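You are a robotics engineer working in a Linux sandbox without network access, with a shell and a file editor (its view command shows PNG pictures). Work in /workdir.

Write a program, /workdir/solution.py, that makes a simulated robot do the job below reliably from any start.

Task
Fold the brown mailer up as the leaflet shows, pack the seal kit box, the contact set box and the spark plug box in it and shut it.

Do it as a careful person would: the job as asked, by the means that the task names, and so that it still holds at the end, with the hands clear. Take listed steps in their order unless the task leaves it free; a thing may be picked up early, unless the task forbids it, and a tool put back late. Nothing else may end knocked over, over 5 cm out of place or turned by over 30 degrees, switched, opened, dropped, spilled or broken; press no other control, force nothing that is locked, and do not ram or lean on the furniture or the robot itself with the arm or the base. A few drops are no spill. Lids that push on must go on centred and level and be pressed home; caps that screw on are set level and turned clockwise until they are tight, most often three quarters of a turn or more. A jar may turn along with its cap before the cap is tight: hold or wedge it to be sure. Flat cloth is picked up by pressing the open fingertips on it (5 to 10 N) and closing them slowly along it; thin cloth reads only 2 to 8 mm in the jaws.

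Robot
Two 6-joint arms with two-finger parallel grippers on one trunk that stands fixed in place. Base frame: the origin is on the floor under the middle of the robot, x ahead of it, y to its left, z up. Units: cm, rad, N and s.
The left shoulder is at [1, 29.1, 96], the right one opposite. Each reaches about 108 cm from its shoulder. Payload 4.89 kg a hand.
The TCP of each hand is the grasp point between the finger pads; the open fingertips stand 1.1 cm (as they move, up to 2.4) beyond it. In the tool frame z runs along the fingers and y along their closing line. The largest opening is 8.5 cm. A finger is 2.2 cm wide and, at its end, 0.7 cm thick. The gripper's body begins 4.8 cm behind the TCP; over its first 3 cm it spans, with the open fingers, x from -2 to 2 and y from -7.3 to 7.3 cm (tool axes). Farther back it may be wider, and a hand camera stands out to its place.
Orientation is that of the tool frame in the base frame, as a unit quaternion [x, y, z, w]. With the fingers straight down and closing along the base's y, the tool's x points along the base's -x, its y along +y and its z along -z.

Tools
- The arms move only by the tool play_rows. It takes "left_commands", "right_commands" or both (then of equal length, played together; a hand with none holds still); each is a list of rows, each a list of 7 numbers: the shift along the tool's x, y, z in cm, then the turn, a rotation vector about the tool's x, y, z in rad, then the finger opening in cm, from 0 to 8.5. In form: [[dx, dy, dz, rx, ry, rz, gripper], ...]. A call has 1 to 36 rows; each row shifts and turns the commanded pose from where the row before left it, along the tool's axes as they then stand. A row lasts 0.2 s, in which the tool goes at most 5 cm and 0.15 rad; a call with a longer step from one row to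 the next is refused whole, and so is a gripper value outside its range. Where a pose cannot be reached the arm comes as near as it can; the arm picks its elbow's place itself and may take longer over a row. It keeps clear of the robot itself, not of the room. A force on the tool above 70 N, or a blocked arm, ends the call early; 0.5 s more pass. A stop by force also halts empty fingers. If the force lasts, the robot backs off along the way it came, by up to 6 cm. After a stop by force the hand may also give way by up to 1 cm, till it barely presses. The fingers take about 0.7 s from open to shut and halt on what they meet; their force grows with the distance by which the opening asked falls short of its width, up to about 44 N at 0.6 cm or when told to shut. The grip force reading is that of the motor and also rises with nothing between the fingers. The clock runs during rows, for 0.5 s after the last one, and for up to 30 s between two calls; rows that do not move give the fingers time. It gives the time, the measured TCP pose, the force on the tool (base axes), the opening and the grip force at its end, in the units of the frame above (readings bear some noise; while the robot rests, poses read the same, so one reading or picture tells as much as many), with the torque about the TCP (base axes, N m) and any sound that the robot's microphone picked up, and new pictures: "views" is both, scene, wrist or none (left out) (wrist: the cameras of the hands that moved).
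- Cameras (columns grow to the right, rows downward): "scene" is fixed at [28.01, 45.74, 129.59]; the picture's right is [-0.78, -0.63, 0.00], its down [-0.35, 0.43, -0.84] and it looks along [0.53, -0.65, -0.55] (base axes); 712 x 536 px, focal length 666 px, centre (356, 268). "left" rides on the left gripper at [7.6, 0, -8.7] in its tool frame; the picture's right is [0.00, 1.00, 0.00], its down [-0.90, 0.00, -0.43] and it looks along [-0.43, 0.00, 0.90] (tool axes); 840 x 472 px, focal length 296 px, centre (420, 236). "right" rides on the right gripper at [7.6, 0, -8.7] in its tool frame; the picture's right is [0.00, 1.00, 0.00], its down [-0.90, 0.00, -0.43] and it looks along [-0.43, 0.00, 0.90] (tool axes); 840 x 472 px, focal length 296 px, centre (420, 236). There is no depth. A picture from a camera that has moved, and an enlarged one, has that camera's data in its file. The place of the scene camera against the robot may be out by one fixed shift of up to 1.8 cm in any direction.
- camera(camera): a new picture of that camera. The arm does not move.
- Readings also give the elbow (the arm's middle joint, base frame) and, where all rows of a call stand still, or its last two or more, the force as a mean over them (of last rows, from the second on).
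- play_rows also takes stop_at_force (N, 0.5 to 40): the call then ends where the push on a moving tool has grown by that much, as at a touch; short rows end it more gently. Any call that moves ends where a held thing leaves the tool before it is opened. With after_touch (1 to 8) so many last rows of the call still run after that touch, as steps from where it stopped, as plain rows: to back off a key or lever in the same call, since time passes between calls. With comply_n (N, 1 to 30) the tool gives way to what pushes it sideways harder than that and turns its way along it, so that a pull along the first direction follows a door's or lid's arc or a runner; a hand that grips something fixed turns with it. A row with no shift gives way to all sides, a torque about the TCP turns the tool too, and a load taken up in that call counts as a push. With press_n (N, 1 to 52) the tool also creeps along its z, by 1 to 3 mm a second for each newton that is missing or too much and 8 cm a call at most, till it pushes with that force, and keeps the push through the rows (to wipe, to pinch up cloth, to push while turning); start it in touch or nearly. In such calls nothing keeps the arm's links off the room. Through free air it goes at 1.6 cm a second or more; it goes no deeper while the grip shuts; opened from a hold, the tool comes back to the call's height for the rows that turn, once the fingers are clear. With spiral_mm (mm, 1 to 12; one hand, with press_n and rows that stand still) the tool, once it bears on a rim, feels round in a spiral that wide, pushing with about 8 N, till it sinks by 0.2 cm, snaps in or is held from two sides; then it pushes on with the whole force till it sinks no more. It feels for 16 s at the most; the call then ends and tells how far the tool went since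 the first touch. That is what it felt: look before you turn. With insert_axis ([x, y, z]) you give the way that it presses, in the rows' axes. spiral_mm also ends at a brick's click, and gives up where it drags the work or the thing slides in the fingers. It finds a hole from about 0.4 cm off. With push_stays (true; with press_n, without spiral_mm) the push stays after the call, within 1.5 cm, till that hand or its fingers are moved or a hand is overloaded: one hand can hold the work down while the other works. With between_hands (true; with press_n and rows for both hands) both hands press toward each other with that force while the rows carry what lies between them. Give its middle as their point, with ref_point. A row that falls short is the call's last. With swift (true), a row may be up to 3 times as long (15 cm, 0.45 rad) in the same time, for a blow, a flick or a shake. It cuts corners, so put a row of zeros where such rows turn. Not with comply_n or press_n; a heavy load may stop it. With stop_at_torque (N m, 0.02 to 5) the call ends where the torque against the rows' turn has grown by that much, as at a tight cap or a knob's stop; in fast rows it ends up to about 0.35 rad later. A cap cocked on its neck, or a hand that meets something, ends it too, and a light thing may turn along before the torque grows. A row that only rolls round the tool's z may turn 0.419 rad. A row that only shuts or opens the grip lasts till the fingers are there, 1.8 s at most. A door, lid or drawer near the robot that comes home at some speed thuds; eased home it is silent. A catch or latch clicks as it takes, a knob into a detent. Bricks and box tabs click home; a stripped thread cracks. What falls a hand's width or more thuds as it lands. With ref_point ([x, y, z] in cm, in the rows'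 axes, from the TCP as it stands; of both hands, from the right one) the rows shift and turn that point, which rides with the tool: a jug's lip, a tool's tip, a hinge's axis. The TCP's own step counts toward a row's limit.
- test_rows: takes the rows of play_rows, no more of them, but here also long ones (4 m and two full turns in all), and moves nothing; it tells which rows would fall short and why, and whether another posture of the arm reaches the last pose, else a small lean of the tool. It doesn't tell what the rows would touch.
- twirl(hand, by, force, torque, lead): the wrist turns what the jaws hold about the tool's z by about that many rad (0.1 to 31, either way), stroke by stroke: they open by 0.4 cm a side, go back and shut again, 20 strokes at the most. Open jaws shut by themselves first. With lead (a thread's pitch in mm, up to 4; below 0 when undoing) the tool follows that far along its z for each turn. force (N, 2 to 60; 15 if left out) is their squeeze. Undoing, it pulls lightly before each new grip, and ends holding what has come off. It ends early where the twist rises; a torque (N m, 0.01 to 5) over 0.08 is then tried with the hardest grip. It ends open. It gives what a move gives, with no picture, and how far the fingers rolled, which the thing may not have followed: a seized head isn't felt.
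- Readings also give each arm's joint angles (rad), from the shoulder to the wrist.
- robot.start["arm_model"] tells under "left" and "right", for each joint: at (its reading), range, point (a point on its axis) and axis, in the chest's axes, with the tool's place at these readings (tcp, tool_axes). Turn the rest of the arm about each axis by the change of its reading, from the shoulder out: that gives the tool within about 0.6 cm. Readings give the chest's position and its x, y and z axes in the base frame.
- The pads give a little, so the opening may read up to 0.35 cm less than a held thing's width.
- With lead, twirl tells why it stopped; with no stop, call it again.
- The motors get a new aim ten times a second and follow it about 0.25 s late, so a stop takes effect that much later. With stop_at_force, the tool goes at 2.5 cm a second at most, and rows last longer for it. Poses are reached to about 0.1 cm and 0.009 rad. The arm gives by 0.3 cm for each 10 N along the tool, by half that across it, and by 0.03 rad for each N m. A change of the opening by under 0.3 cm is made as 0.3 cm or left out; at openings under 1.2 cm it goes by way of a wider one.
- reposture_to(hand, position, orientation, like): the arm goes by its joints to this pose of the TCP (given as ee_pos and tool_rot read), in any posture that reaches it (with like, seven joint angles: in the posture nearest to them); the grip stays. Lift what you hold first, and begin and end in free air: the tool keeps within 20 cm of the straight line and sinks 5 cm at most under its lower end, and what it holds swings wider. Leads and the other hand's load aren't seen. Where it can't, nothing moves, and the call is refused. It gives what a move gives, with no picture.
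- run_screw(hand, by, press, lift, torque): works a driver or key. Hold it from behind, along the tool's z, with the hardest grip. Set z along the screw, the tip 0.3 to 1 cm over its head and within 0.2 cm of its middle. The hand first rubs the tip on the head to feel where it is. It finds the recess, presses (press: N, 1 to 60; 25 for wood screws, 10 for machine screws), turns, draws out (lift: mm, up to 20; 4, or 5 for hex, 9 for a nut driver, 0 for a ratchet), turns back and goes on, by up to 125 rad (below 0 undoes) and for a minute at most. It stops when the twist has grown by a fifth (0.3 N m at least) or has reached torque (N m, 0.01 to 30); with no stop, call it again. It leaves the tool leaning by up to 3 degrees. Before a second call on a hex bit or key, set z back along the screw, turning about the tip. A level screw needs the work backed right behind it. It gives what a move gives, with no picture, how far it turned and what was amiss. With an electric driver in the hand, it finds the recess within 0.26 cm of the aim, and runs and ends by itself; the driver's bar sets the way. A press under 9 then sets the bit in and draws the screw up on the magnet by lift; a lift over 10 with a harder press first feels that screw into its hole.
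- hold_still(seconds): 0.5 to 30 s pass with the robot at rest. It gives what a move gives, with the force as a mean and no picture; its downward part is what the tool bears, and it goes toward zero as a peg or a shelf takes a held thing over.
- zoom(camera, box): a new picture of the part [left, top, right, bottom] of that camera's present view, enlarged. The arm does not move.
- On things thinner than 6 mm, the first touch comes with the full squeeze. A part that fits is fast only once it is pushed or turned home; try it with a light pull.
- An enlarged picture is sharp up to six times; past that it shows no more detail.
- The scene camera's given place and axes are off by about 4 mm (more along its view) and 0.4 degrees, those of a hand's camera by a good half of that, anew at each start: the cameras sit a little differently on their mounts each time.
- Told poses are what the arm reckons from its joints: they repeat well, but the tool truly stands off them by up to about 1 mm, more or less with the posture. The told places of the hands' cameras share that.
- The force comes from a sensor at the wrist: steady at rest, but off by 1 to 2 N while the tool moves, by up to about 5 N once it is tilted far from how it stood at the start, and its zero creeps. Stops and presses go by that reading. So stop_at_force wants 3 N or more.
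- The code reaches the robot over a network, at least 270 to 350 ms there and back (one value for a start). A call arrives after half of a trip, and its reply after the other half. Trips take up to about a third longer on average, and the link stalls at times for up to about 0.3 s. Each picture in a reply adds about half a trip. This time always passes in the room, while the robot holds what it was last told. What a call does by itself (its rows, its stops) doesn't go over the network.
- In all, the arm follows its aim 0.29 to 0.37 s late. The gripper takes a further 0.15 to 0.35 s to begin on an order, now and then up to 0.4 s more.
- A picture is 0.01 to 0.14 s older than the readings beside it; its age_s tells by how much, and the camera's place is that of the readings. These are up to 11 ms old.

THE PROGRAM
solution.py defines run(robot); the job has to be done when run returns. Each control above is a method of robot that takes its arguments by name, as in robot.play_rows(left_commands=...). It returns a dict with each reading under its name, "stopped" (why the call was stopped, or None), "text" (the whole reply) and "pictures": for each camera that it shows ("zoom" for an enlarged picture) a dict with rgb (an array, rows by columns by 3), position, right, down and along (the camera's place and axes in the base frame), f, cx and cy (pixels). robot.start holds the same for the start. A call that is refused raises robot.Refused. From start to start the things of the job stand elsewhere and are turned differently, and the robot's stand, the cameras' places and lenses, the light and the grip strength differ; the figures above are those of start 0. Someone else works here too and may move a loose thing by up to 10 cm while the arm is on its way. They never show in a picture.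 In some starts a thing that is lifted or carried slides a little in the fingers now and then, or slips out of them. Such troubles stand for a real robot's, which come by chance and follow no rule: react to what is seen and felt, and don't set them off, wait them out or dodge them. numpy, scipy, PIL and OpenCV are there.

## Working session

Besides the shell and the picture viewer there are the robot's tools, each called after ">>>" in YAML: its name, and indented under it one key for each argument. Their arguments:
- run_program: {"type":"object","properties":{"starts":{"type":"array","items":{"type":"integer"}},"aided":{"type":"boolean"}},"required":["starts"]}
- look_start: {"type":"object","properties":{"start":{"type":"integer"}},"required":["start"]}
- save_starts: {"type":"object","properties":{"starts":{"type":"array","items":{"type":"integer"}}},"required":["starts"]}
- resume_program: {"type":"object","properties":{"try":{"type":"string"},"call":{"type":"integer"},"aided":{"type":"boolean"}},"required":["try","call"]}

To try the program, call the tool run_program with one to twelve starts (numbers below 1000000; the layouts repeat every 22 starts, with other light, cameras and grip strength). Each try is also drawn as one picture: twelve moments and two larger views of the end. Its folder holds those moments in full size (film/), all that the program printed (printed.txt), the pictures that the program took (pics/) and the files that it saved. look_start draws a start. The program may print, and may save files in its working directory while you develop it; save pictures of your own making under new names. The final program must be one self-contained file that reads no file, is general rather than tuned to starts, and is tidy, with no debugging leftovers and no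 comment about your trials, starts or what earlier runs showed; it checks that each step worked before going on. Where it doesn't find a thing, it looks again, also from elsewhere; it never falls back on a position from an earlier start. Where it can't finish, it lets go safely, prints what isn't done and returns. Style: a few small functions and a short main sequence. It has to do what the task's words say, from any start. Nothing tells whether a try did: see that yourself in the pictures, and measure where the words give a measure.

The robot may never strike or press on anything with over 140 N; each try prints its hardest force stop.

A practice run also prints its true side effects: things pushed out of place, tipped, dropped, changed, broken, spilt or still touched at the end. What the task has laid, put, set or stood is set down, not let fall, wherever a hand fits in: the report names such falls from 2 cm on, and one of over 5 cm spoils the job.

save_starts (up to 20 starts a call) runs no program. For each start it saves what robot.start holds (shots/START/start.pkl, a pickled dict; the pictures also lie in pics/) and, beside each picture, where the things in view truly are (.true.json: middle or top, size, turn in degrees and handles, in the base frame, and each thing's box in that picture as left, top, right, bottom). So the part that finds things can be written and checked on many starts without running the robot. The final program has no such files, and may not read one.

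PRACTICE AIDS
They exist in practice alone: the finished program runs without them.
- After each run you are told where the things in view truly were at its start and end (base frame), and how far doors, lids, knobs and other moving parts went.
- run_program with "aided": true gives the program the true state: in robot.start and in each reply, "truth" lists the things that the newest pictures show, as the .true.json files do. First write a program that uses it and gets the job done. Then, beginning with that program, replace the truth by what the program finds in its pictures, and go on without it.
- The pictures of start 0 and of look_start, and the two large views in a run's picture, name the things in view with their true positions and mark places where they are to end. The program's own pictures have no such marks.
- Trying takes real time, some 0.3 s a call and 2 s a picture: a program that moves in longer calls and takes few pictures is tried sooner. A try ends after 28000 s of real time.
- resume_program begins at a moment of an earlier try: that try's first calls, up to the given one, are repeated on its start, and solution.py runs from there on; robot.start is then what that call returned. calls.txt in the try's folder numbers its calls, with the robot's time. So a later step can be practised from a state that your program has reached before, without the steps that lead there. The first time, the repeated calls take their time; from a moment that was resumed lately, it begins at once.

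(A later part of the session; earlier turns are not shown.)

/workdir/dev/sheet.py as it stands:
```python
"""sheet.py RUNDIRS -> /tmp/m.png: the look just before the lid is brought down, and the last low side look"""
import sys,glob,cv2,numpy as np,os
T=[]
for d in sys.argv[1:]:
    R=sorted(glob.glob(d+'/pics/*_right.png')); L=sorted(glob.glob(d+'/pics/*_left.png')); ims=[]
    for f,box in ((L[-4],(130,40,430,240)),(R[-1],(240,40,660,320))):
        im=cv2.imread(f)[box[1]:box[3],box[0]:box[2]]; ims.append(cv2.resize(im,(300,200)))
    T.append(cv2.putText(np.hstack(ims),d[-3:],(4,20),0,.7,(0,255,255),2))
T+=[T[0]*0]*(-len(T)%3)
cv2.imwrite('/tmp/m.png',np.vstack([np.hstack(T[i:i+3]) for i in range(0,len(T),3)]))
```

View /tmp/m.png

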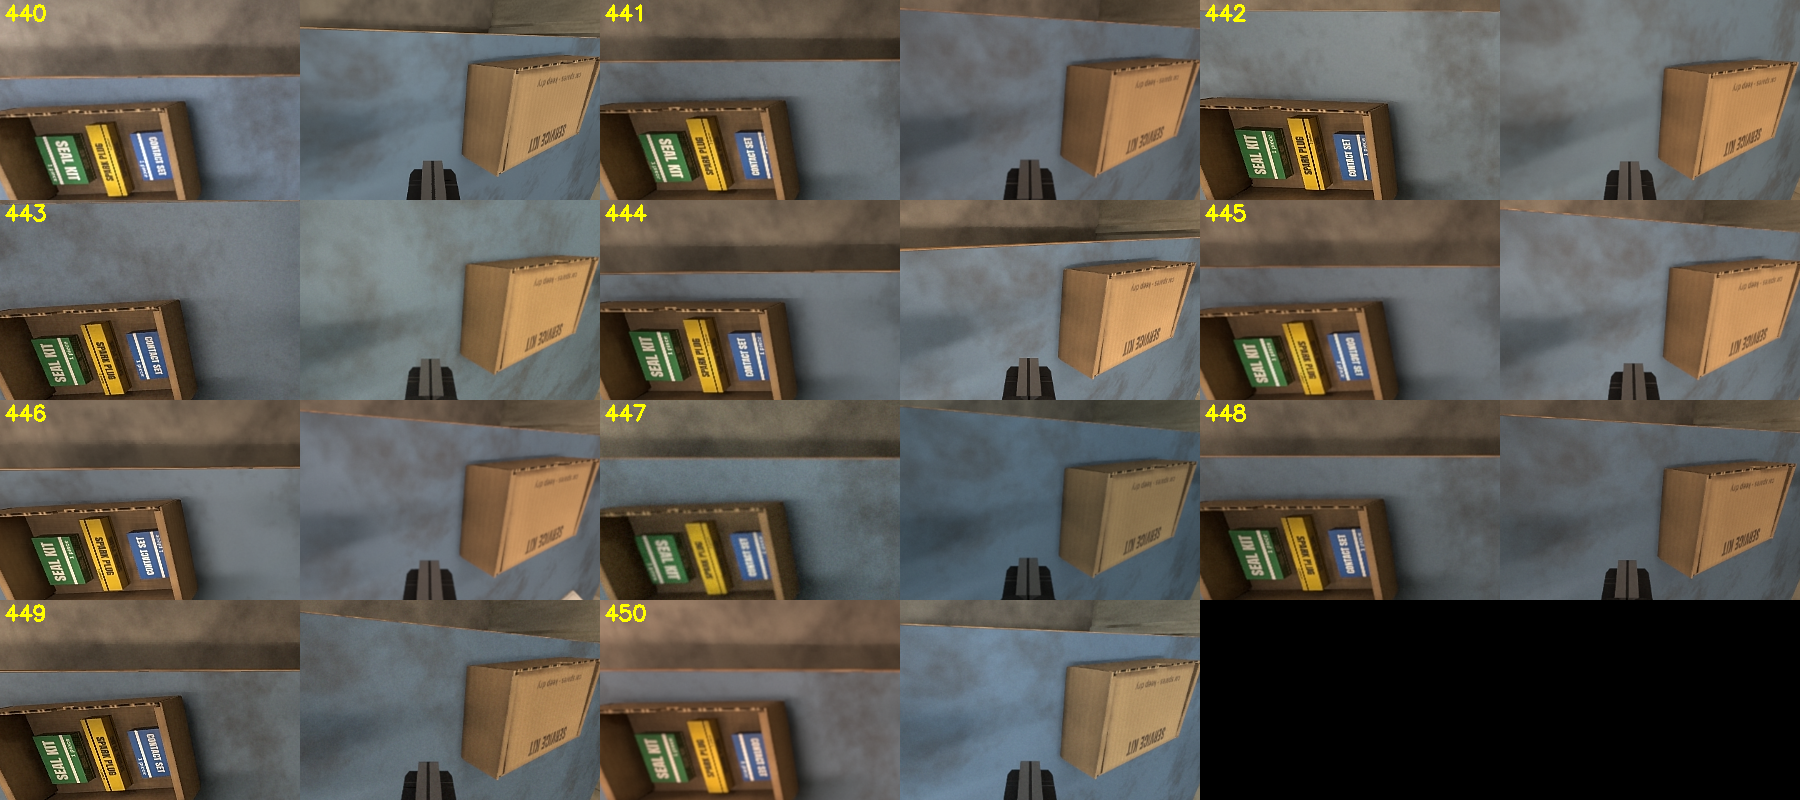

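>>> run_program:
  starts: [451,452,453,454,455,456,457,458,459,460,461]

```text
start 451: the program ran to its end; ended at 672 s after 287 calls; force stops 0; side effects: none; picture: runs/049_start451/film.png
truly, at the start (base frame, cm): brown mailer middle [77.8, -3.0, 74.1], turned -89.0 degrees; seal kit box middle [72.8, -33.5, 74.9], turned 2.0 degrees; brown mailer inside top [78.2, -3.0, 74.3], turned -89.0 degrees; contact set box middle [73.0, -46.8, 74.9], turned -42.0 degrees; spark plug box middle [80.5, 23.1, 75.1], turned 132.0 degrees; brown mailer left front ear middle [69.2, 8.8, 74.1], turned to -0.0 degrees (shut 90.0, open 0.0); brown mailer right inner wall middle [78.1, -22.2, 74.1], turned to 0.0 degrees (shut 90.0, open 0.0); brown mailer right wall top middle [78.0, -19.0, 74.1], turned to 0.0 degrees (shut 90.0, open 0.0); brown mailer right front ear middle [69.6, -15.1, 74.1], turned to -0.0 degrees (shut 90.0, open 0.0); brown mailer front wall middle [69.3, -3.2, 74.1], turned to 0.0 degrees (shut 90.0, open 0.0); brown mailer right outer wall middle [78.0, -15.8, 74.1], turned to -0.0 degrees (shut 90.0, open 0.0); brown mailer left outer wall middle [77.6, 9.7, 74.1], turned to -0.0 degrees (shut 90.0, open 0.0); brown mailer left wall top middle [77.6, 13.0, 74.1], turned to 0.0 degrees (shut 90.0, open 0.0); brown mailer left inner wall middle [77.5, 16.1, 74.1], turned to 0.0 degrees (shut 90.0, open 0.0); brown mailer right back ear middle [86.4, -14.9, 74.1], turned to 0.0 degrees (shut 90.0, open 0.0); brown mailer left back ear middle [86.1, 9.1, 74.1], turned to 0.0 degrees (shut 90.0, open 0.0)
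truly, at the end (base frame, cm): brown mailer right wall top middle [66.5, -11.2, 79.9], turned to 93.8 degrees (shut 90.0, open 0.0); brown mailer left wall top middle [66.2, 7.8, 79.9], turned to 93.7 degrees (shut 90.0, open 0.0); brown mailer right outer wall middle [66.6, -11.6, 77.1], turned to 89.5 degrees (shut 90.0, open 0.0); brown mailer right lid wing middle [66.6, -10.4, 77.6], turned to 88.9 degrees (shut 90.0, open 0.0); brown mailer left outer wall middle [66.2, 8.1, 77.1], turned to 89.5 degrees (shut 90.0, open 0.0); brown mailer left lid wing middle [66.3, 7.0, 77.6], turned to 88.9 degrees (shut 90.0, open 0.0); brown mailer right inner wall middle [66.5, -10.8, 77.1], turned to 85.5 degrees (shut 90.0, open 0.0); brown mailer left inner wall middle [66.3, 7.4, 77.1], turned to 85.6 degrees (shut 90.0, open 0.0); brown mailer lid middle [66.4, -1.7, 79.7], turned to 91.1 degrees (shut 90.0, open 0.0); brown mailer front wall middle [60.7, -1.8, 77.0], turned to 89.1 degrees (shut 90.0, open 0.0); brown mailer tuck flap middle [61.0, -1.8, 76.9], turned to 88.4 degrees (shut 90.0, open 0.0); brown mailer back wall middle [72.0, -1.6, 77.1], turned to 91.3 degrees (shut 90.0, open 0.0)
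truly, parts that move: brown mailer left front ear turns from 90 (shut) to 0 (open) degrees: -0 at the start, -73.3 to 172 on the way, 89.5 at the end; brown mailer right inner wall turns from 90 (shut) to 0 (open) degrees: 0 at the start, 0 to 107.5 on the way, 85.5 at the end; brown mailer right wall top turns from 90 (shut) to 0 (open) degrees: 0 at the start, 0 to 98.8 on the way, 93.8 at the end; brown mailer right front ear turns from 90 (shut) to 0 (open) degrees: -0 at the start, -73.5 to 169.9 on the way, 89.5 at the end; brown mailer front wall turns from 90 (shut) to 0 (open) degrees: 0 at the start, -0.3 to 159.7 on the way, 89.1 at the end; brown mailer right outer wall turns from 90 (shut) to 0 (open) degrees: -0 at the start, -0 to 90.5 on the way, 89.5 at the end; brown mailer left outer wall turns from 90 (shut) to 0 (open) degrees: -0 at the start, -0 to 90.7 on the way, 89.5 at the end; brown mailer left wall top turns from 90 (shut) to 0 (open) degrees: 0 at the start, 0 to 93.7 on the way, 93.7 at the end
The mailer is folded, packed and shut.

start 452: the program ran to its end; ended at 634 s after 269 calls; force stops 0; side effects: none; picture: runs/049_start452/film.png
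truly, at the start (base frame, cm): brown mailer middle [74.3, -10.7, 74.1], turned -80.0 degrees; seal kit box middle [86.4, -39.6, 74.9], turned 149.0 degrees; brown mailer inside top [74.6, -10.6, 74.3], turned -80.0 degrees; contact set box middle [75.9, -40.7, 74.9], turned -27.0 degrees; spark plug box middle [90.7, 19.3, 75.1], turned -165.0 degrees; brown mailer left front ear middle [63.9, -0.4, 74.1], turned to -0.0 degrees (shut 90.0, open 0.0); brown mailer left inner wall middle [70.9, 8.2, 74.1], turned to 0.0 degrees (shut 90.0, open 0.0); brown mailer left wall top middle [71.4, 5.0, 74.1], turned to 0.0 degrees (shut 90.0, open 0.0); brown mailer right front ear middle [68.1, -24.0, 74.1], turned to -0.0 degrees (shut 90.0, open 0.0); brown mailer left outer wall middle [72.0, 1.8, 74.1], turned to -0.0 degrees (shut 90.0, open 0.0); brown mailer right inner wall middle [77.6, -29.6, 74.1], turned to 0.0 degrees (shut 90.0, open 0.0); brown mailer right wall top middle [77.1, -26.4, 74.1], turned to 0.0 degrees (shut 90.0, open 0.0); brown mailer right outer wall middle [76.5, -23.3, 74.1], turned to -0.0 degrees (shut 90.0, open 0.0); brown mailer front wall middle [65.9, -12.2, 74.1], turned to 0.0 degrees (shut 90.0, open 0.0); brown mailer left back ear middle [80.4, 2.6, 74.1], turned to 0.0 degrees (shut 90.0, open 0.0)
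truly, at the end (base frame, cm): brown mailer right wall top middle [66.2, -13.5, 79.9], turned to 93.7 degrees (shut 90.0, open 0.0); brown mailer left wall top middle [65.5, 5.5, 79.9], turned to 92.5 degrees (shut 90.0, open 0.0); brown mailer right outer wall middle [66.2, -13.9, 77.1], turned to 89.5 degrees (shut 90.0, open 0.0); brown mailer left outer wall middle [65.5, 5.8, 77.1], turned to 89.5 degrees (shut 90.0, open 0.0); brown mailer right lid wing middle [66.2, -12.8, 77.6], turned to 88.9 degrees (shut 90.0, open 0.0); brown mailer left lid wing middle [65.5, 4.7, 77.6], turned to 88.9 degrees (shut 90.0, open 0.0); brown mailer right inner wall middle [66.1, -13.2, 77.1], turned to 85.6 degrees (shut 90.0, open 0.0); brown mailer left inner wall middle [65.5, 5.1, 77.1], turned to 86.8 degrees (shut 90.0, open 0.0); brown mailer lid middle [65.8, -4.0, 79.7], turned to 91.1 degrees (shut 90.0, open 0.0); brown mailer front wall middle [60.1, -4.2, 77.0], turned to 89.1 degrees (shut 90.0, open 0.0); brown mailer tuck flap middle [60.4, -4.2, 76.9], turned to 88.4 degrees (shut 90.0, open 0.0); brown mailer back wall middle [71.4, -3.8, 77.1], turned to 91.3 degrees (shut 90.0, open 0.0)
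truly, parts that move: brown mailer left front ear turns from 90 (shut) to 0 (open) degrees: -0 at the start, -71.9 to 172 on the way, 89.5 at the end; brown mailer left inner wall turns from 90 (shut) to 0 (open) degrees: 0 at the start, 0 to 111.9 on the way, 86.8 at the end; brown mailer left wall top turns from 90 (shut) to 0 (open) degrees: 0 at the start, 0 to 92.7 on the way, 92.5 at the end; brown mailer right front ear turns from 90 (shut) to 0 (open) degrees: -0 at the start, -72 to 170.3 on the way, 89.5 at the end; brown mailer left outer wall turns from 90 (shut) to 0 (open) degrees: -0 at the start, -0 to 91 on the way, 89.5 at the end; brown mailer right inner wall turns from 90 (shut) to 0 (open) degrees: 0 at the start, 0 to 107.6 on the way, 85.6 at the end; brown mailer right wall top turns from 90 (shut) to 0 (open) degrees: 0 at the start, 0 to 98.1 on the way, 93.7 at the end; brown mailer right outer wall turns from 90 (shut) to 0 (open) degrees: -0 at the start, -0 to 90.5 on the way, 89.5 at the end
pack the boxes: the contact set box is not between the jaws
The mailer is folded, packed and shut.

start 453: the program ran to its end; ended at 643 s after 275 calls; force stops 0; side effects: none; picture: runs/049_start453/film.png
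truly, at the start (base frame, cm): brown mailer middle [64.5, 8.5, 74.1], turned -64.0 degrees; seal kit box middle [88.2, -22.9, 74.9], turned 41.0 degrees; brown mailer inside top [64.9, 8.7, 74.3], turned -64.0 degrees; contact set box middle [99.7, -4.9, 74.9], turned 113.0 degrees; spark plug box middle [87.2, 40.8, 75.1], turned 62.0 degrees; brown mailer left front ear middle [51.7, 15.6, 74.1], turned to -0.0 degrees (shut 90.0, open 0.0); brown mailer left wall top middle [57.5, 22.9, 74.1], turned to 0.0 degrees (shut 90.0, open 0.0); brown mailer left inner wall middle [56.1, 25.8, 74.1], turned to 0.0 degrees (shut 90.0, open 0.0); brown mailer left outer wall middle [58.9, 20.0, 74.1], turned to -0.0 degrees (shut 90.0, open 0.0); brown mailer left back ear middle [66.8, 23.0, 74.1], turned to 0.0 degrees (shut 90.0, open 0.0); brown mailer front wall middle [56.9, 4.8, 74.1], turned to 0.0 degrees (shut 90.0, open 0.0); brown mailer back wall middle [72.2, 12.3, 74.1], turned to -0.0 degrees (shut 90.0, open 0.0); brown mailer left lid wing middle [75.1, 25.7, 74.1], turned to 0.0 degrees (shut 90.0, open 0.0); brown mailer right front ear middle [62.2, -5.9, 74.1], turned to -0.0 degrees (shut 90.0, open 0.0); brown mailer lid middle [79.8, 16.0, 74.1], turned to -0.0 degrees (shut 90.0, open 0.0); brown mailer right outer wall middle [70.1, -2.9, 74.1], turned to -0.0 degrees (shut 90.0, open 0.0)
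truly, at the end (base frame, cm): brown mailer left wall top middle [63.2, 13.6, 79.9], turned to 93.5 degrees (shut 90.0, open 0.0); brown mailer right wall top middle [63.8, -5.4, 79.9], turned to 93.8 degrees (shut 90.0, open 0.0); brown mailer left outer wall middle [63.1, 13.9, 77.1], turned to 89.5 degrees (shut 90.0, open 0.0); brown mailer right outer wall middle [63.8, -5.8, 77.1], turned to 89.5 degrees (shut 90.0, open 0.0); brown mailer left lid wing middle [63.2, 12.8, 77.6], turned to 88.9 degrees (shut 90.0, open 0.0); brown mailer right lid wing middle [63.8, -4.6, 77.6], turned to 88.9 degrees (shut 90.0, open 0.0); brown mailer left inner wall middle [63.2, 13.2, 77.1], turned to 85.8 degrees (shut 90.0, open 0.0); brown mailer right inner wall middle [63.8, -5.0, 77.1], turned to 85.5 degrees (shut 90.0, open 0.0); brown mailer lid middle [63.5, 4.1, 79.7], turned to 91.1 degrees (shut 90.0, open 0.0); brown mailer front wall middle [57.8, 3.9, 77.0], turned to 89.1 degrees (shut 90.0, open 0.0); brown mailer tuck flap middle [58.1, 3.9, 76.9], turned to 88.4 degrees (shut 90.0, open 0.0); brown mailer back wall middle [69.0, 4.3, 77.1], turned to 91.3 degrees (shut 90.0, open 0.0)
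truly, parts that move: brown mailer left front ear turns from 90 (shut) to 0 (open) degrees: -0 at the start, -73 to 172 on the way, 89.5 at the end; brown mailer left wall top turns from 90 (shut) to 0 (open) degrees: 0 at the start, 0 to 95 on the way, 93.5 at the end; brown mailer left inner wall turns from 90 (shut) to 0 (open) degrees: 0 at the start, 0 to 110.6 on the way, 85.8 at the end; brown mailer left outer wall turns from 90 (shut) to 0 (open) degrees: -0 at the start, -0 to 90.6 on the way, 89.5 at the end; brown mailer left back ear turns from 90 (shut) to 0 (open) degrees: 0 at the start, -67.6 to 172 on the way, 89.5 at the end; brown mailer front wall turns from 90 (shut) to 0 (open) degrees: 0 at the start, 0 to 160 on the way, 89.1 at the end; brown mailer back wall turns from 90 (shut) to 0 (open) degrees: -0 at the start, -0 to 158.1 on the way, 91.3 at the end; brown mailer left lid wing turns from 90 (shut) to 0 (open) degrees: 0 at the start, -0.1 to 94.4 on the way, 88.9 at the end
The mailer is folded, packed and shut.

start 454: the program ran to its end; ended at 665 s after 287 calls; force stops 0; side effects: none; picture: runs/049_start454/film.png
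truly, at the start (base frame, cm): brown mailer middle [78.4, 17.2, 74.1], turned -82.0 degrees; seal kit box middle [92.6, -4.1, 74.9], turned 26.0 degrees; brown mailer inside top [78.8, 17.3, 74.3], turned -82.0 degrees; contact set box middle [92.5, -22.9, 74.9], turned -151.0 degrees; spark plug box middle [87.9, 35.5, 75.1], turned 152.0 degrees; brown mailer left front ear middle [68.3, 27.9, 74.1], turned to -0.0 degrees (shut 90.0, open 0.0); brown mailer right front ear middle [71.8, 4.1, 74.1], turned to -0.0 degrees (shut 90.0, open 0.0); brown mailer left inner wall middle [75.6, 36.2, 74.1], turned to 0.0 degrees (shut 90.0, open 0.0); brown mailer left wall top middle [76.1, 33.0, 74.1], turned to 0.0 degrees (shut 90.0, open 0.0); brown mailer left outer wall middle [76.5, 29.8, 74.1], turned to -0.0 degrees (shut 90.0, open 0.0); brown mailer right inner wall middle [81.2, -1.7, 74.1], turned to 0.0 degrees (shut 90.0, open 0.0); brown mailer front wall middle [70.0, 16.0, 74.1], turned to 0.0 degrees (shut 90.0, open 0.0); brown mailer right wall top middle [80.7, 1.4, 74.1], turned to 0.0 degrees (shut 90.0, open 0.0); brown mailer right outer wall middle [80.2, 4.6, 74.1], turned to -0.0 degrees (shut 90.0, open 0.0)
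truly, at the end (base frame, cm): brown mailer right wall top middle [66.3, -5.8, 79.9], turned to 93.7 degrees (shut 90.0, open 0.0); brown mailer left wall top middle [65.7, 13.2, 79.9], turned to 93.5 degrees (shut 90.0, open 0.0); brown mailer right outer wall middle [66.3, -6.1, 77.1], turned to 89.5 degrees (shut 90.0, open 0.0); brown mailer left outer wall middle [65.7, 13.6, 77.1], turned to 89.5 degrees (shut 90.0, open 0.0); brown mailer right lid wing middle [66.3, -5.0, 77.6], turned to 88.9 degrees (shut 90.0, open 0.0); brown mailer left lid wing middle [65.7, 12.5, 77.6], turned to 88.9 degrees (shut 90.0, open 0.0); brown mailer right inner wall middle [66.2, -5.4, 77.1], turned to 85.6 degrees (shut 90.0, open 0.0); brown mailer left inner wall middle [65.7, 12.9, 77.1], turned to 85.8 degrees (shut 90.0, open 0.0); brown mailer lid middle [66.0, 3.7, 79.7], turned to 91.1 degrees (shut 90.0, open 0.0); brown mailer front wall middle [60.3, 3.6, 77.0], turned to 89.1 degrees (shut 90.0, open 0.0); brown mailer tuck flap middle [60.6, 3.6, 76.9], turned to 88.4 degrees (shut 90.0, open 0.0); brown mailer back wall middle [71.5, 3.9, 77.1], turned to 91.3 degrees (shut 90.0, open 0.0)
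truly, parts that move: brown mailer left front ear turns from 90 (shut) to 0 (open) degrees: -0 at the start, -73.4 to 172 on the way, 89.5 at the end; brown mailer right front ear turns from 90 (shut) to 0 (open) degrees: -0 at the start, -73.4 to 171.9 on the way, 89.5 at the end; brown mailer left inner wall turns from 90 (shut) to 0 (open) degrees: 0 at the start, 0 to 111 on the way, 85.8 at the end; brown mailer left wall top turns from 90 (shut) to 0 (open) degrees: 0 at the start, 0 to 95 on the way, 93.5 at the end; brown mailer left outer wall turns from 90 (shut) to 0 (open) degrees: -0 at the start, -0 to 90.7 on the way, 89.5 at the end; brown mailer right inner wall turns from 90 (shut) to 0 (open) degrees: 0 at the start, 0 to 107.4 on the way, 85.6 at the end; brown mailer front wall turns from 90 (shut) to 0 (open) degrees: 0 at the start, -0.1 to 159.7 on the way, 89.1 at the end; brown mailer right wall top turns from 90 (shut) to 0 (open) degrees: 0 at the start, 0 to 98.8 on the way, 93.7 at the end
The mailer is folded, packed and shut.

start 455: the program ran to its end; ended at 635 s after 268 calls; force stops 0; side effects: none; picture: runs/049_start455/film.png
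truly, at the start (base frame, cm): brown mailer middle [57.5, -0.4, 74.1], turned -85.0 degrees; seal kit box middle [70.7, -26.9, 74.9], turned -168.0 degrees; brown mailer inside top [57.9, -0.3, 74.3], turned -85.0 degrees; contact set box middle [84.6, -20.4, 74.9], turned -82.0 degrees; spark plug box middle [74.5, 34.0, 75.1], turned 170.0 degrees; brown mailer right inner wall middle [59.1, -19.5, 74.1], turned to 0.0 degrees (shut 90.0, open 0.0); brown mailer left inner wall middle [55.9, 18.7, 74.1], turned to 0.0 degrees (shut 90.0, open 0.0); brown mailer right wall top middle [58.8, -16.3, 74.1], turned to 0.0 degrees (shut 90.0, open 0.0); brown mailer left wall top middle [56.2, 15.6, 74.1], turned to 0.0 degrees (shut 90.0, open 0.0); brown mailer right back ear middle [66.9, -11.6, 74.1], turned to 0.0 degrees (shut 90.0, open 0.0); brown mailer right lid wing middle [75.4, -9.7, 74.1], turned to 0.0 degrees (shut 90.0, open 0.0); brown mailer left outer wall middle [56.4, 12.4, 74.1], turned to -0.0 degrees (shut 90.0, open 0.0); brown mailer left back ear middle [64.9, 12.3, 74.1], turned to 0.0 degrees (shut 90.0, open 0.0); brown mailer right outer wall middle [58.5, -13.1, 74.1], turned to -0.0 degrees (shut 90.0, open 0.0); brown mailer left front ear middle [48.1, 10.9, 74.1], turned to -0.0 degrees (shut 90.0, open 0.0); brown mailer left lid wing middle [73.6, 11.8, 74.1], turned to 0.0 degrees (shut 90.0, open 0.0)
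truly, at the end (base frame, cm): brown mailer right wall top middle [62.5, -7.7, 79.9], turned to 93.8 degrees (shut 90.0, open 0.0); brown mailer left wall top middle [62.2, 11.4, 79.9], turned to 93.6 degrees (shut 90.0, open 0.0); brown mailer right outer wall middle [62.5, -8.0, 77.1], turned to 89.5 degrees (shut 90.0, open 0.0); brown mailer left outer wall middle [62.2, 11.7, 77.1], turned to 89.5 degrees (shut 90.0, open 0.0); brown mailer right lid wing middle [62.6, -6.9, 77.6], turned to 88.9 degrees (shut 90.0, open 0.0); brown mailer left lid wing middle [62.2, 10.6, 77.6], turned to 88.9 degrees (shut 90.0, open 0.0); brown mailer right inner wall middle [62.5, -7.3, 77.1], turned to 85.5 degrees (shut 90.0, open 0.0); brown mailer left inner wall middle [62.2, 11.0, 77.1], turned to 85.7 degrees (shut 90.0, open 0.0); brown mailer lid middle [62.4, 1.8, 79.7], turned to 91.1 degrees (shut 90.0, open 0.0); brown mailer front wall middle [56.7, 1.7, 77.0], turned to 89.1 degrees (shut 90.0, open 0.0); brown mailer tuck flap middle [57.0, 1.7, 76.9], turned to 88.5 degrees (shut 90.0, open 0.0); brown mailer back wall middle [67.9, 1.9, 77.1], turned to 91.3 degrees (shut 90.0, open 0.0)
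truly, parts that move: brown mailer right inner wall turns from 90 (shut) to 0 (open) degrees: 0 at the start, 0 to 107.2 on the way, 85.5 at the end; brown mailer left inner wall turns from 90 (shut) to 0 (open) degrees: 0 at the start, 0 to 111 on the way, 85.7 at the end; brown mailer right wall top turns from 90 (shut) to 0 (open) degrees: 0 at the start, 0 to 98.1 on the way, 93.8 at the end; brown mailer left wall top turns from 90 (shut) to 0 (open) degrees: 0 at the start, 0 to 93.6 on the way, 93.6 at the end; brown mailer right back ear turns from 90 (shut) to 0 (open) degrees: 0 at the start, -70.3 to 163.5 on the way, 89.5 at the end; brown mailer right lid wing turns from 90 (shut) to 0 (open) degrees: 0 at the start, -0.6 to 99.8 on the way, 88.9 at the end; brown mailer left outer wall turns from 90 (shut) to 0 (open) degrees: -0 at the start, -0 to 90.7 on the way, 89.5 at the end; brown mailer left back ear turns from 90 (shut) to 0 (open) degrees: 0 at the start, -70.3 to 172 on the way, 89.5 at the end
pack the boxes: a finger met the seal kit box
The mailer is folded, packed and shut.

start 456: the program ran to its end; ended at 669 s after 297 calls; force stops 0; side effects: none; picture: runs/049_start456/film.png
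truly, at the start (base frame, cm): brown mailer middle [55.6, 2.8, 74.1], turned -87.0 degrees; seal kit box middle [83.4, -14.2, 74.9], turned -84.0 degrees; brown mailer inside top [56.0, 2.8, 74.3], turned -87.0 degrees; contact set box middle [72.5, -30.7, 74.9], turned 163.0 degrees; spark plug box middle [76.1, 22.4, 75.1], turned -86.0 degrees; brown mailer left outer wall middle [55.0, 15.5, 74.1], turned to -0.0 degrees (shut 90.0, open 0.0); brown mailer left wall top middle [54.8, 18.8, 74.1], turned to 0.0 degrees (shut 90.0, open 0.0); brown mailer left inner wall middle [54.6, 22.0, 74.1], turned to 0.0 degrees (shut 90.0, open 0.0); brown mailer left front ear middle [46.6, 14.3, 74.1], turned to -0.0 degrees (shut 90.0, open 0.0); brown mailer left back ear middle [63.4, 15.2, 74.1], turned to 0.0 degrees (shut 90.0, open 0.0); brown mailer front wall middle [47.1, 2.4, 74.1], turned to 0.0 degrees (shut 90.0, open 0.0); brown mailer back wall middle [64.2, 3.3, 74.1], turned to -0.0 degrees (shut 90.0, open 0.0); brown mailer right inner wall middle [56.6, -16.3, 74.1], turned to 0.0 degrees (shut 90.0, open 0.0); brown mailer left lid wing middle [72.1, 14.5, 74.1], turned to 0.0 degrees (shut 90.0, open 0.0); brown mailer right wall top middle [56.5, -13.2, 74.1], turned to 0.0 degrees (shut 90.0, open 0.0); brown mailer right outer wall middle [56.3, -9.9, 74.1], turned to -0.0 degrees (shut 90.0, open 0.0)
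truly, at the end (base frame, cm): brown mailer left wall top middle [61.8, 13.5, 79.9], turned to 93.4 degrees (shut 90.0, open 0.0); brown mailer right wall top middle [62.8, -5.6, 79.9], turned to 93.7 degrees (shut 90.0, open 0.0); brown mailer left outer wall middle [61.8, 13.8, 77.1], turned to 89.5 degrees (shut 90.0, open 0.0); brown mailer right outer wall middle [62.8, -5.9, 77.1], turned to 89.5 degrees (shut 90.0, open 0.0); brown mailer left lid wing middle [61.9, 12.7, 77.6], turned to 88.9 degrees (shut 90.0, open 0.0); brown mailer right lid wing middle [62.8, -4.8, 77.6], turned to 88.9 degrees (shut 90.0, open 0.0); brown mailer left inner wall middle [61.8, 13.1, 77.1], turned to 85.8 degrees (shut 90.0, open 0.0); brown mailer right inner wall middle [62.8, -5.2, 77.1], turned to 85.5 degrees (shut 90.0, open 0.0); brown mailer lid middle [62.3, 4.0, 79.7], turned to 91.1 degrees (shut 90.0, open 0.0); brown mailer front wall middle [56.6, 3.7, 77.0], turned to 89.1 degrees (shut 90.0, open 0.0); brown mailer tuck flap middle [56.9, 3.7, 76.9], turned to 88.4 degrees (shut 90.0, open 0.0); brown mailer back wall middle [67.9, 4.2, 77.1], turned to 91.3 degrees (shut 90.0, open 0.0)
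truly, parts that move: brown mailer left outer wall turns from 90 (shut) to 0 (open) degrees: -0 at the start, -0 to 90.6 on the way, 89.5 at the end; brown mailer left wall top turns from 90 (shut) to 0 (open) degrees: 0 at the start, 0 to 95 on the way, 93.4 at the end; brown mailer left inner wall turns from 90 (shut) to 0 (open) degrees: 0 at the start, 0 to 111 on the way, 85.8 at the end; brown mailer left front ear turns from 90 (shut) to 0 (open) degrees: -0 at the start, -72.4 to 172 on the way, 89.5 at the end; brown mailer left back ear turns from 90 (shut) to 0 (open) degrees: 0 at the start, -68.7 to 172 on the way, 89.5 at the end; brown mailer front wall turns from 90 (shut) to 0 (open) degrees: 0 at the start, 0 to 159.9 on the way, 89.1 at the end; brown mailer back wall turns from 90 (shut) to 0 (open) degrees: -0 at the start, -0 to 158.4 on the way, 91.3 at the end; brown mailer right inner wall turns from 90 (shut) to 0 (open) degrees: 0 at the start, 0 to 106 on the way, 85.5 at the end
move the seal kit box out of the way: the seal kit box is not between the jaws
The mailer is folded, packed and shut.

start 457: the program ran to its end; ended at 694 s after 298 calls; force stops 0; side effects: none; picture: runs/049_start457/film.png
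truly, at the start (base frame, cm): brown mailer middle [61.1, 11.3, 74.1], turned -119.0 degrees; seal kit box middle [61.7, -11.6, 74.9], turned 96.0 degrees; brown mailer inside top [61.5, 11.1, 74.3], turned -119.0 degrees; contact set box middle [69.9, -23.1, 74.9], turned -51.0 degrees; spark plug box middle [72.5, 36.8, 75.1], turned -58.0 degrees; brown mailer left front ear middle [59.5, 25.8, 74.1], turned to -0.0 degrees (shut 90.0, open 0.0); brown mailer left inner wall middle [70.3, 28.1, 74.1], turned to 0.0 degrees (shut 90.0, open 0.0); brown mailer left wall top middle [68.8, 25.3, 74.1], turned to 0.0 degrees (shut 90.0, open 0.0); brown mailer left outer wall middle [67.2, 22.5, 74.1], turned to -0.0 degrees (shut 90.0, open 0.0); brown mailer front wall middle [53.6, 15.4, 74.1], turned to 0.0 degrees (shut 90.0, open 0.0); brown mailer right inner wall middle [51.9, -5.6, 74.1], turned to 0.0 degrees (shut 90.0, open 0.0); brown mailer left back ear middle [74.2, 17.8, 74.1], turned to 0.0 degrees (shut 90.0, open 0.0); brown mailer right wall top middle [53.5, -2.8, 74.1], turned to 0.0 degrees (shut 90.0, open 0.0); brown mailer right back ear middle [62.8, -3.3, 74.1], turned to 0.0 degrees (shut 90.0, open 0.0); brown mailer right lid wing middle [70.9, -6.4, 74.1], turned to 0.0 degrees (shut 90.0, open 0.0); brown mailer right outer wall middle [55.0, 0.1, 74.1], turned to -0.0 degrees (shut 90.0, open 0.0)
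truly, at the end (base frame, cm): brown mailer left wall top middle [62.1, 13.0, 79.9], turned to 93.5 degrees (shut 90.0, open 0.0); brown mailer right wall top middle [61.3, -6.0, 79.9], turned to 93.8 degrees (shut 90.0, open 0.0); brown mailer left outer wall middle [62.1, 13.4, 77.1], turned to 89.5 degrees (shut 90.0, open 0.0); brown mailer left lid wing middle [62.1, 12.2, 77.6], turned to 88.9 degrees (shut 90.0, open 0.0); brown mailer right outer wall middle [61.3, -6.3, 77.1], turned to 89.5 degrees (shut 90.0, open 0.0); brown mailer right lid wing middle [61.4, -5.2, 77.6], turned to 88.9 degrees (shut 90.0, open 0.0); brown mailer left inner wall middle [62.1, 12.6, 77.1], turned to 85.8 degrees (shut 90.0, open 0.0); brown mailer right inner wall middle [61.3, -5.6, 77.1], turned to 85.5 degrees (shut 90.0, open 0.0); brown mailer lid middle [61.7, 3.5, 79.7], turned to 91.1 degrees (shut 90.0, open 0.0); brown mailer front wall middle [56.0, 3.7, 77.0], turned to 89.1 degrees (shut 90.0, open 0.0); brown mailer tuck flap middle [56.3, 3.7, 76.9], turned to 88.5 degrees (shut 90.0, open 0.0); brown mailer back wall middle [67.3, 3.3, 77.1], turned to 91.3 degrees (shut 90.0, open 0.0)
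truly, parts that move: brown mailer left front ear turns from 90 (shut) to 0 (open) degrees: -0 at the start, -73 to 172 on the way, 89.5 at the end; brown mailer left inner wall turns from 90 (shut) to 0 (open) degrees: 0 at the start, 0 to 110.8 on the way, 85.8 at the end; brown mailer left wall top turns from 90 (shut) to 0 (open) degrees: 0 at the start, 0 to 95.2 on the way, 93.5 at the end; brown mailer left outer wall turns from 90 (shut) to 0 (open) degrees: -0 at the start, -0 to 90.5 on the way, 89.5 at the end; brown mailer front wall turns from 90 (shut) to 0 (open) degrees: 0 at the start, 0 to 160 on the way, 89.1 at the end; brown mailer right inner wall turns from 90 (shut) to 0 (open) degrees: 0 at the start, 0 to 107.2 on the way, 85.5 at the end; brown mailer left back ear turns from 90 (shut) to 0 (open) degrees: 0 at the start, -69.9 to 172 on the way, 89.5 at the end; brown mailer right wall top turns from 90 (shut) to 0 (open) degrees: 0 at the start, 0 to 98.6 on the way, 93.8 at the end
pack the boxes: the spark plug box is not between the jaws
The mailer is folded, packed and shut.

start 458: the program ran to its end; ended at 682 s after 298 calls; force stops 0; side effects: none; picture: runs/049_start458/film.png
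truly, at the start (base frame, cm): brown mailer middle [69.5, 13.8, 74.1], turned -116.0 degrees; seal kit box middle [92.6, -17.0, 74.9], turned 18.0 degrees; brown mailer inside top [69.8, 13.6, 74.3], turned -116.0 degrees; contact set box middle [62.3, -17.6, 74.9], turned -172.0 degrees; spark plug box middle [99.7, 28.7, 75.1], turned 29.0 degrees; brown mailer left front ear middle [67.1, 28.2, 74.1], turned to -0.0 degrees (shut 90.0, open 0.0); brown mailer front wall middle [61.8, 17.5, 74.1], turned to 0.0 degrees (shut 90.0, open 0.0); brown mailer left wall top middle [76.4, 28.2, 74.1], turned to 0.0 degrees (shut 90.0, open 0.0); brown mailer left outer wall middle [75.0, 25.3, 74.1], turned to -0.0 degrees (shut 90.0, open 0.0); brown mailer left inner wall middle [77.8, 31.0, 74.1], turned to 0.0 degrees (shut 90.0, open 0.0); brown mailer right inner wall middle [61.2, -3.5, 74.1], turned to 0.0 degrees (shut 90.0, open 0.0); brown mailer right wall top middle [62.5, -0.6, 74.1], turned to 0.0 degrees (shut 90.0, open 0.0); brown mailer right back ear middle [71.9, -0.7, 74.1], turned to 0.0 degrees (shut 90.0, open 0.0); brown mailer right outer wall middle [63.9, 2.3, 74.1], turned to -0.0 degrees (shut 90.0, open 0.0); brown mailer left back ear middle [82.3, 20.9, 74.1], turned to 0.0 degrees (shut 90.0, open 0.0); brown mailer right front ear middle [56.7, 6.6, 74.1], turned to -0.0 degrees (shut 90.0, open 0.0)
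truly, at the end (base frame, cm): brown mailer right wall top middle [62.7, -5.1, 79.9], turned to 93.7 degrees (shut 90.0, open 0.0); brown mailer left wall top middle [62.4, 14.0, 79.9], turned to 93.5 degrees (shut 90.0, open 0.0); brown mailer right outer wall middle [62.7, -5.4, 77.1], turned to 89.5 degrees (shut 90.0, open 0.0); brown mailer left outer wall middle [62.4, 14.3, 77.1], turned to 89.5 degrees (shut 90.0, open 0.0); brown mailer right lid wing middle [62.7, -4.3, 77.6], turned to 88.9 degrees (shut 90.0, open 0.0); brown mailer left lid wing middle [62.5, 13.2, 77.6], turned to 88.9 degrees (shut 90.0, open 0.0); brown mailer right inner wall middle [62.7, -4.7, 77.1], turned to 85.6 degrees (shut 90.0, open 0.0); brown mailer left inner wall middle [62.4, 13.6, 77.1], turned to 85.8 degrees (shut 90.0, open 0.0); brown mailer lid middle [62.6, 4.4, 79.7], turned to 91.1 degrees (shut 90.0, open 0.0); brown mailer front wall middle [56.9, 4.4, 77.0], turned to 89.1 degrees (shut 90.0, open 0.0); brown mailer tuck flap middle [57.2, 4.4, 76.9], turned to 88.4 degrees (shut 90.0, open 0.0); brown mailer back wall middle [68.2, 4.5, 77.1], turned to 91.3 degrees (shut 90.0, open 0.0)
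truly, parts that move: brown mailer left front ear turns from 90 (shut) to 0 (open) degrees: -0 at the start, -72.4 to 172 on the way, 89.5 at the end; brown mailer front wall turns from 90 (shut) to 0 (open) degrees: 0 at the start, -0.5 to 160 on the way, 89.1 at the end; brown mailer left wall top turns from 90 (shut) to 0 (open) degrees: 0 at the start, 0 to 95.3 on the way, 93.5 at the end; brown mailer left outer wall turns from 90 (shut) to 0 (open) degrees: -0 at the start, -0 to 90.5 on the way, 89.5 at the end; brown mailer left inner wall turns from 90 (shut) to 0 (open) degrees: 0 at the start, 0 to 110.3 on the way, 85.8 at the end; brown mailer right inner wall turns from 90 (shut) to 0 (open) degrees: 0 at the start, 0 to 108 on the way, 85.6 at the end; brown mailer right wall top turns from 90 (shut) to 0 (open) degrees: 0 at the start, 0 to 98.4 on the way, 93.7 at the end; brown mailer right back ear turns from 90 (shut) to 0 (open) degrees: 0 at the start, -70.4 to 164 on the way, 89.5 at the end
move the spark plug box out of the way: the spark plug box is not between the jaws
The mailer is folded, packed and shut.

start 459: the program ran to its end; ended at 638 s after 271 calls; force stops 0; side effects: none; picture: runs/049_start459/film.png
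truly, at the start (base frame, cm): brown mailer middle [69.6, -10.5, 74.1], turned -120.0 degrees; seal kit box middle [63.8, -39.3, 74.9], turned 152.0 degrees; brown mailer inside top [69.9, -10.8, 74.3], turned -120.0 degrees; contact set box middle [76.8, -45.5, 74.9], turned -124.0 degrees; spark plug box middle [76.7, 24.1, 75.1], turned 130.0 degrees; brown mailer left front ear middle [68.4, 4.0, 74.1], turned to -0.0 degrees (shut 90.0, open 0.0); brown mailer front wall middle [62.2, -6.2, 74.1], turned to 0.0 degrees (shut 90.0, open 0.0); brown mailer left outer wall middle [76.1, 0.4, 74.1], turned to -0.0 degrees (shut 90.0, open 0.0); brown mailer right inner wall middle [59.9, -27.1, 74.1], turned to 0.0 degrees (shut 90.0, open 0.0); brown mailer left wall top middle [77.7, 3.2, 74.1], turned to 0.0 degrees (shut 90.0, open 0.0); brown mailer left inner wall middle [79.3, 6.0, 74.1], turned to 0.0 degrees (shut 90.0, open 0.0); brown mailer right front ear middle [56.3, -16.6, 74.1], turned to -0.0 degrees (shut 90.0, open 0.0); brown mailer right wall top middle [61.5, -24.3, 74.1], turned to 0.0 degrees (shut 90.0, open 0.0); brown mailer right back ear middle [70.8, -25.1, 74.1], turned to 0.0 degrees (shut 90.0, open 0.0); brown mailer right outer wall middle [63.1, -21.5, 74.1], turned to -0.0 degrees (shut 90.0, open 0.0); brown mailer right lid wing middle [78.8, -28.5, 74.1], turned to 0.0 degrees (shut 90.0, open 0.0)
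truly, at the end (base frame, cm): brown mailer right wall top middle [63.3, -13.8, 79.9], turned to 93.8 degrees (shut 90.0, open 0.0); brown mailer left wall top middle [62.3, 5.2, 79.9], turned to 93.5 degrees (shut 90.0, open 0.0); brown mailer right outer wall middle [63.3, -14.1, 77.1], turned to 89.5 degrees (shut 90.0, open 0.0); brown mailer right lid wing middle [63.3, -13.0, 77.6], turned to 88.9 degrees (shut 90.0, open 0.0); brown mailer left outer wall middle [62.3, 5.6, 77.1], turned to 89.5 degrees (shut 90.0, open 0.0); brown mailer left lid wing middle [62.4, 4.5, 77.6], turned to 88.9 degrees (shut 90.0, open 0.0); brown mailer right inner wall middle [63.3, -13.4, 77.1], turned to 85.5 degrees (shut 90.0, open 0.0); brown mailer left inner wall middle [62.3, 4.9, 77.1], turned to 85.8 degrees (shut 90.0, open 0.0); brown mailer lid middle [62.8, -4.3, 79.7], turned to 91.1 degrees (shut 90.0, open 0.0); brown mailer front wall middle [57.1, -4.6, 77.0], turned to 89.1 degrees (shut 90.0, open 0.0); brown mailer tuck flap middle [57.4, -4.5, 76.9], turned to 88.4 degrees (shut 90.0, open 0.0); brown mailer back wall middle [68.4, -4.0, 77.1], turned to 91.3 degrees (shut 90.0, open 0.0)
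truly, parts that move: brown mailer left front ear turns from 90 (shut) to 0 (open) degrees: -0 at the start, -71.4 to 172 on the way, 89.5 at the end; brown mailer front wall turns from 90 (shut) to 0 (open) degrees: 0 at the start, 0 to 159.4 on the way, 89.1 at the end; brown mailer left outer wall turns from 90 (shut) to 0 (open) degrees: -0 at the start, -0 to 90.8 on the way, 89.5 at the end; brown mailer right inner wall turns from 90 (shut) to 0 (open) degrees: 0 at the start, 0 to 107.8 on the way, 85.5 at the end; brown mailer left wall top turns from 90 (shut) to 0 (open) degrees: 0 at the start, 0 to 95 on the way, 93.5 at the end; brown mailer left inner wall turns from 90 (shut) to 0 (open) degrees: 0 at the start, 0 to 110.8 on the way, 85.8 at the end; brown mailer right front ear turns from 90 (shut) to 0 (open) degrees: -0 at the start, -72.7 to 170.6 on the way, 89.5 at the end; brown mailer right wall top turns from 90 (shut) to 0 (open) degrees: 0 at the start, 0 to 98.2 on the way, 93.8 at the end
The mailer is folded, packed and shut.

start 460: the program ran to its end; ended at 709 s after 297 calls; force stops 0; side effects: none; picture: runs/049_start460/film.png
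truly, at the start (base frame, cm): brown mailer middle [76.6, 0.0, 74.1], turned 31.0 degrees; seal kit box middle [68.6, -25.4, 74.9], turned -113.0 degrees; brown mailer inside top [76.4, 0.4, 74.3], turned 31.0 degrees; contact set box middle [80.6, -21.9, 74.9], turned -91.0 degrees; spark plug box middle [76.5, 40.3, 75.1], turned 89.0 degrees; brown mailer left inner wall middle [60.3, -9.9, 74.1], turned to 0.0 degrees (shut 90.0, open 0.0); brown mailer left wall top middle [63.0, -8.3, 74.1], turned to 0.0 degrees (shut 90.0, open 0.0); brown mailer left front ear middle [70.8, -13.4, 74.1], turned to -0.0 degrees (shut 90.0, open 0.0); brown mailer left outer wall middle [65.7, -6.6, 74.1], turned to -0.0 degrees (shut 90.0, open 0.0); brown mailer tuck flap middle [63.7, 21.4, 74.1], turned to -0.0 degrees (shut 90.0, open 0.0); brown mailer left lid wing middle [58.5, 9.0, 74.1], turned to 0.0 degrees (shut 90.0, open 0.0); brown mailer lid middle [67.8, 14.5, 74.1], turned to -0.0 degrees (shut 90.0, open 0.0); brown mailer left back ear middle [62.0, 1.0, 74.1], turned to 0.0 degrees (shut 90.0, open 0.0); brown mailer front wall middle [81.1, -7.2, 74.1], turned to 0.0 degrees (shut 90.0, open 0.0); brown mailer right lid wing middle [77.0, 20.2, 74.1], turned to 0.0 degrees (shut 90.0, open 0.0); brown mailer back wall middle [72.2, 7.4, 74.1], turned to -0.0 degrees (shut 90.0, open 0.0)
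truly, at the end (base frame, cm): brown mailer right wall top middle [62.8, -5.4, 79.9], turned to 93.8 degrees (shut 90.0, open 0.0); brown mailer left wall top middle [62.3, 13.6, 79.9], turned to 93.5 degrees (shut 90.0, open 0.0); brown mailer right outer wall middle [62.8, -5.8, 77.1], turned to 89.5 degrees (shut 90.0, open 0.0); brown mailer left outer wall middle [62.3, 13.9, 77.1], turned to 89.5 degrees (shut 90.0, open 0.0); brown mailer right lid wing middle [62.8, -4.6, 77.6], turned to 88.9 degrees (shut 90.0, open 0.0); brown mailer left lid wing middle [62.3, 12.8, 77.6], turned to 88.9 degrees (shut 90.0, open 0.0); brown mailer right inner wall middle [62.8, -5.0, 77.1], turned to 85.5 degrees (shut 90.0, open 0.0); brown mailer left inner wall middle [62.3, 13.2, 77.1], turned to 85.8 degrees (shut 90.0, open 0.0); brown mailer lid middle [62.6, 4.1, 79.7], turned to 91.1 degrees (shut 90.0, open 0.0); brown mailer front wall middle [56.9, 3.9, 77.0], turned to 89.1 degrees (shut 90.0, open 0.0); brown mailer tuck flap middle [57.2, 4.0, 76.9], turned to 88.4 degrees (shut 90.0, open 0.0); brown mailer back wall middle [68.1, 4.2, 77.1], turned to 91.3 degrees (shut 90.0, open 0.0)
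truly, parts that move: brown mailer left inner wall turns from 90 (shut) to 0 (open) degrees: 0 at the start, 0 to 110.5 on the way, 85.8 at the end; brown mailer left wall top turns from 90 (shut) to 0 (open) degrees: 0 at the start, 0 to 95 on the way, 93.5 at the end; brown mailer left front ear turns from 90 (shut) to 0 (open) degrees: -0 at the start, -72.5 to 172 on the way, 89.5 at the end; brown mailer left outer wall turns from 90 (shut) to 0 (open) degrees: -0 at the start, -0 to 90.6 on the way, 89.5 at the end; brown mailer tuck flap turns from 90 (shut) to 0 (open) degrees: -0 at the start, -0 to 109.4 on the way, 88.4 at the end; brown mailer left lid wing turns from 90 (shut) to 0 (open) degrees: 0 at the start, 0 to 97.9 on the way, 88.9 at the end; brown mailer lid turns from 90 (shut) to 0 (open) degrees: -0 at the start, -42.9 to 91.1 on the way, 91.1 at the end; brown mailer left back ear turns from 90 (shut) to 0 (open) degrees: 0 at the start, -68.1 to 172 on the way, 89.5 at the end
The mailer is folded, packed and shut.

start 461: the program ran to its end; ended at 623 s after 272 calls; force stops 0; side effects: none; picture: runs/049_start461/film.png
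truly, at the start (base frame, cm): brown mailer middle [66.4, 9.0, 74.1], turned -118.0 degrees; seal kit box middle [75.1, -22.5, 74.9], turned 73.0 degrees; brown mailer inside top [66.7, 8.8, 74.3], turned -118.0 degrees; contact set box middle [94.6, -28.6, 74.9], turned -62.0 degrees; spark plug box middle [90.0, 29.6, 75.1], turned -96.0 degrees; brown mailer left front ear middle [64.5, 23.5, 74.1], turned to -0.0 degrees (shut 90.0, open 0.0); brown mailer left inner wall middle [75.3, 25.9, 74.1], turned to 0.0 degrees (shut 90.0, open 0.0); brown mailer left wall top middle [73.8, 23.1, 74.1], turned to 0.0 degrees (shut 90.0, open 0.0); brown mailer left outer wall middle [72.3, 20.2, 74.1], turned to -0.0 degrees (shut 90.0, open 0.0); brown mailer front wall middle [58.8, 12.9, 74.1], turned to 0.0 degrees (shut 90.0, open 0.0); brown mailer right inner wall middle [57.4, -8.0, 74.1], turned to 0.0 degrees (shut 90.0, open 0.0); brown mailer right back ear middle [68.2, -5.6, 74.1], turned to 0.0 degrees (shut 90.0, open 0.0); brown mailer right lid wing middle [76.4, -8.6, 74.1], turned to 0.0 degrees (shut 90.0, open 0.0); brown mailer left back ear middle [79.4, 15.6, 74.1], turned to 0.0 degrees (shut 90.0, open 0.0); brown mailer right wall top middle [58.9, -5.2, 74.1], turned to 0.0 degrees (shut 90.0, open 0.0); brown mailer right outer wall middle [60.4, -2.3, 74.1], turned to -0.0 degrees (shut 90.0, open 0.0)
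truly, at the end (base frame, cm): brown mailer right wall top middle [62.5, -5.3, 79.9], turned to 93.8 degrees (shut 90.0, open 0.0); brown mailer left wall top middle [62.5, 13.8, 79.9], turned to 93.4 degrees (shut 90.0, open 0.0); brown mailer right outer wall middle [62.5, -5.6, 77.1], turned to 89.5 degrees (shut 90.0, open 0.0); brown mailer right lid wing middle [62.5, -4.5, 77.6], turned to 88.9 degrees (shut 90.0, open 0.0); brown mailer left outer wall middle [62.5, 14.1, 77.1], turned to 89.5 degrees (shut 90.0, open 0.0); brown mailer left lid wing middle [62.5, 13.0, 77.6], turned to 88.9 degrees (shut 90.0, open 0.0); brown mailer right inner wall middle [62.5, -4.9, 77.1], turned to 85.5 degrees (shut 90.0, open 0.0); brown mailer left inner wall middle [62.5, 13.4, 77.1], turned to 85.9 degrees (shut 90.0, open 0.0); brown mailer lid middle [62.5, 4.2, 79.7], turned to 91.1 degrees (shut 90.0, open 0.0); brown mailer front wall middle [56.8, 4.2, 77.0], turned to 89.1 degrees (shut 90.0, open 0.0); brown mailer tuck flap middle [57.1, 4.2, 76.9], turned to 88.4 degrees (shut 90.0, open 0.0); brown mailer back wall middle [68.1, 4.2, 77.1], turned to 91.3 degrees (shut 90.0, open 0.0)
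truly, parts that move: brown mailer left front ear turns from 90 (shut) to 0 (open) degrees: -0 at the start, -71.6 to 172 on the way, 89.5 at the end; brown mailer left inner wall turns from 90 (shut) to 0 (open) degrees: 0 at the start, 0 to 112.1 on the way, 85.9 at the end; brown mailer left wall top turns from 90 (shut) to 0 (open) degrees: 0 at the start, 0 to 95 on the way, 93.4 at the end; brown mailer left outer wall turns from 90 (shut) to 0 (open) degrees: -0 at the start, -0 to 90.8 on the way, 89.5 at the end; brown mailer front wall turns from 90 (shut) to 0 (open) degrees: 0 at the start, 0 to 159.8 on the way, 89.1 at the end; brown mailer right inner wall turns from 90 (shut) to 0 (open) degrees: 0 at the start, 0 to 107.4 on the way, 85.5 at the end; brown mailer right back ear turns from 90 (shut) to 0 (open) degrees: 0 at the start, -70.1 to 163.7 on the way, 89.5 at the end; brown mailer right lid wing turns from 90 (shut) to 0 (open) degrees: 0 at the start, -2.1 to 98.7 on the way, 88.9 at the end
The mailer is folded, packed and shut.
```

```bash
cd /workdir; md5sum solution.py runs/049_start451/solution.py runs/048_start440/solution.py; python3 dev/sheet.py runs/049_start*; cp /tmp/m.png /tmp/sheet049.png; head -5 runs/049_start452/calls.txt; cat runs/049_start452/pics/$(ls runs/049_start452/pics | grep json | tail -1) | head -c 600
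```

```text
b9aa8ecc644368c0f2eef74210549325  solution.py
b9aa8ecc644368c0f2eef74210549325  runs/049_start451/solution.py
b9aa8ecc644368c0f2eef74210549325  runs/048_start440/solution.py
1 2.8 s play_rows
2 3.1 s camera
3 3.7 s camera
4 9.2 s play_rows
5 9.6 s camera
{"position": [58.5, -31.42, 92.12], "right": [-0.0261, 0.8192, 0.573], "down": [0.9098, -0.218, 0.3531], "along": [0.4142, 0.5305, -0.7395], "f": 295.8, "cx": 420.0, "cy": 236.0, "age_s": 0.126}
```

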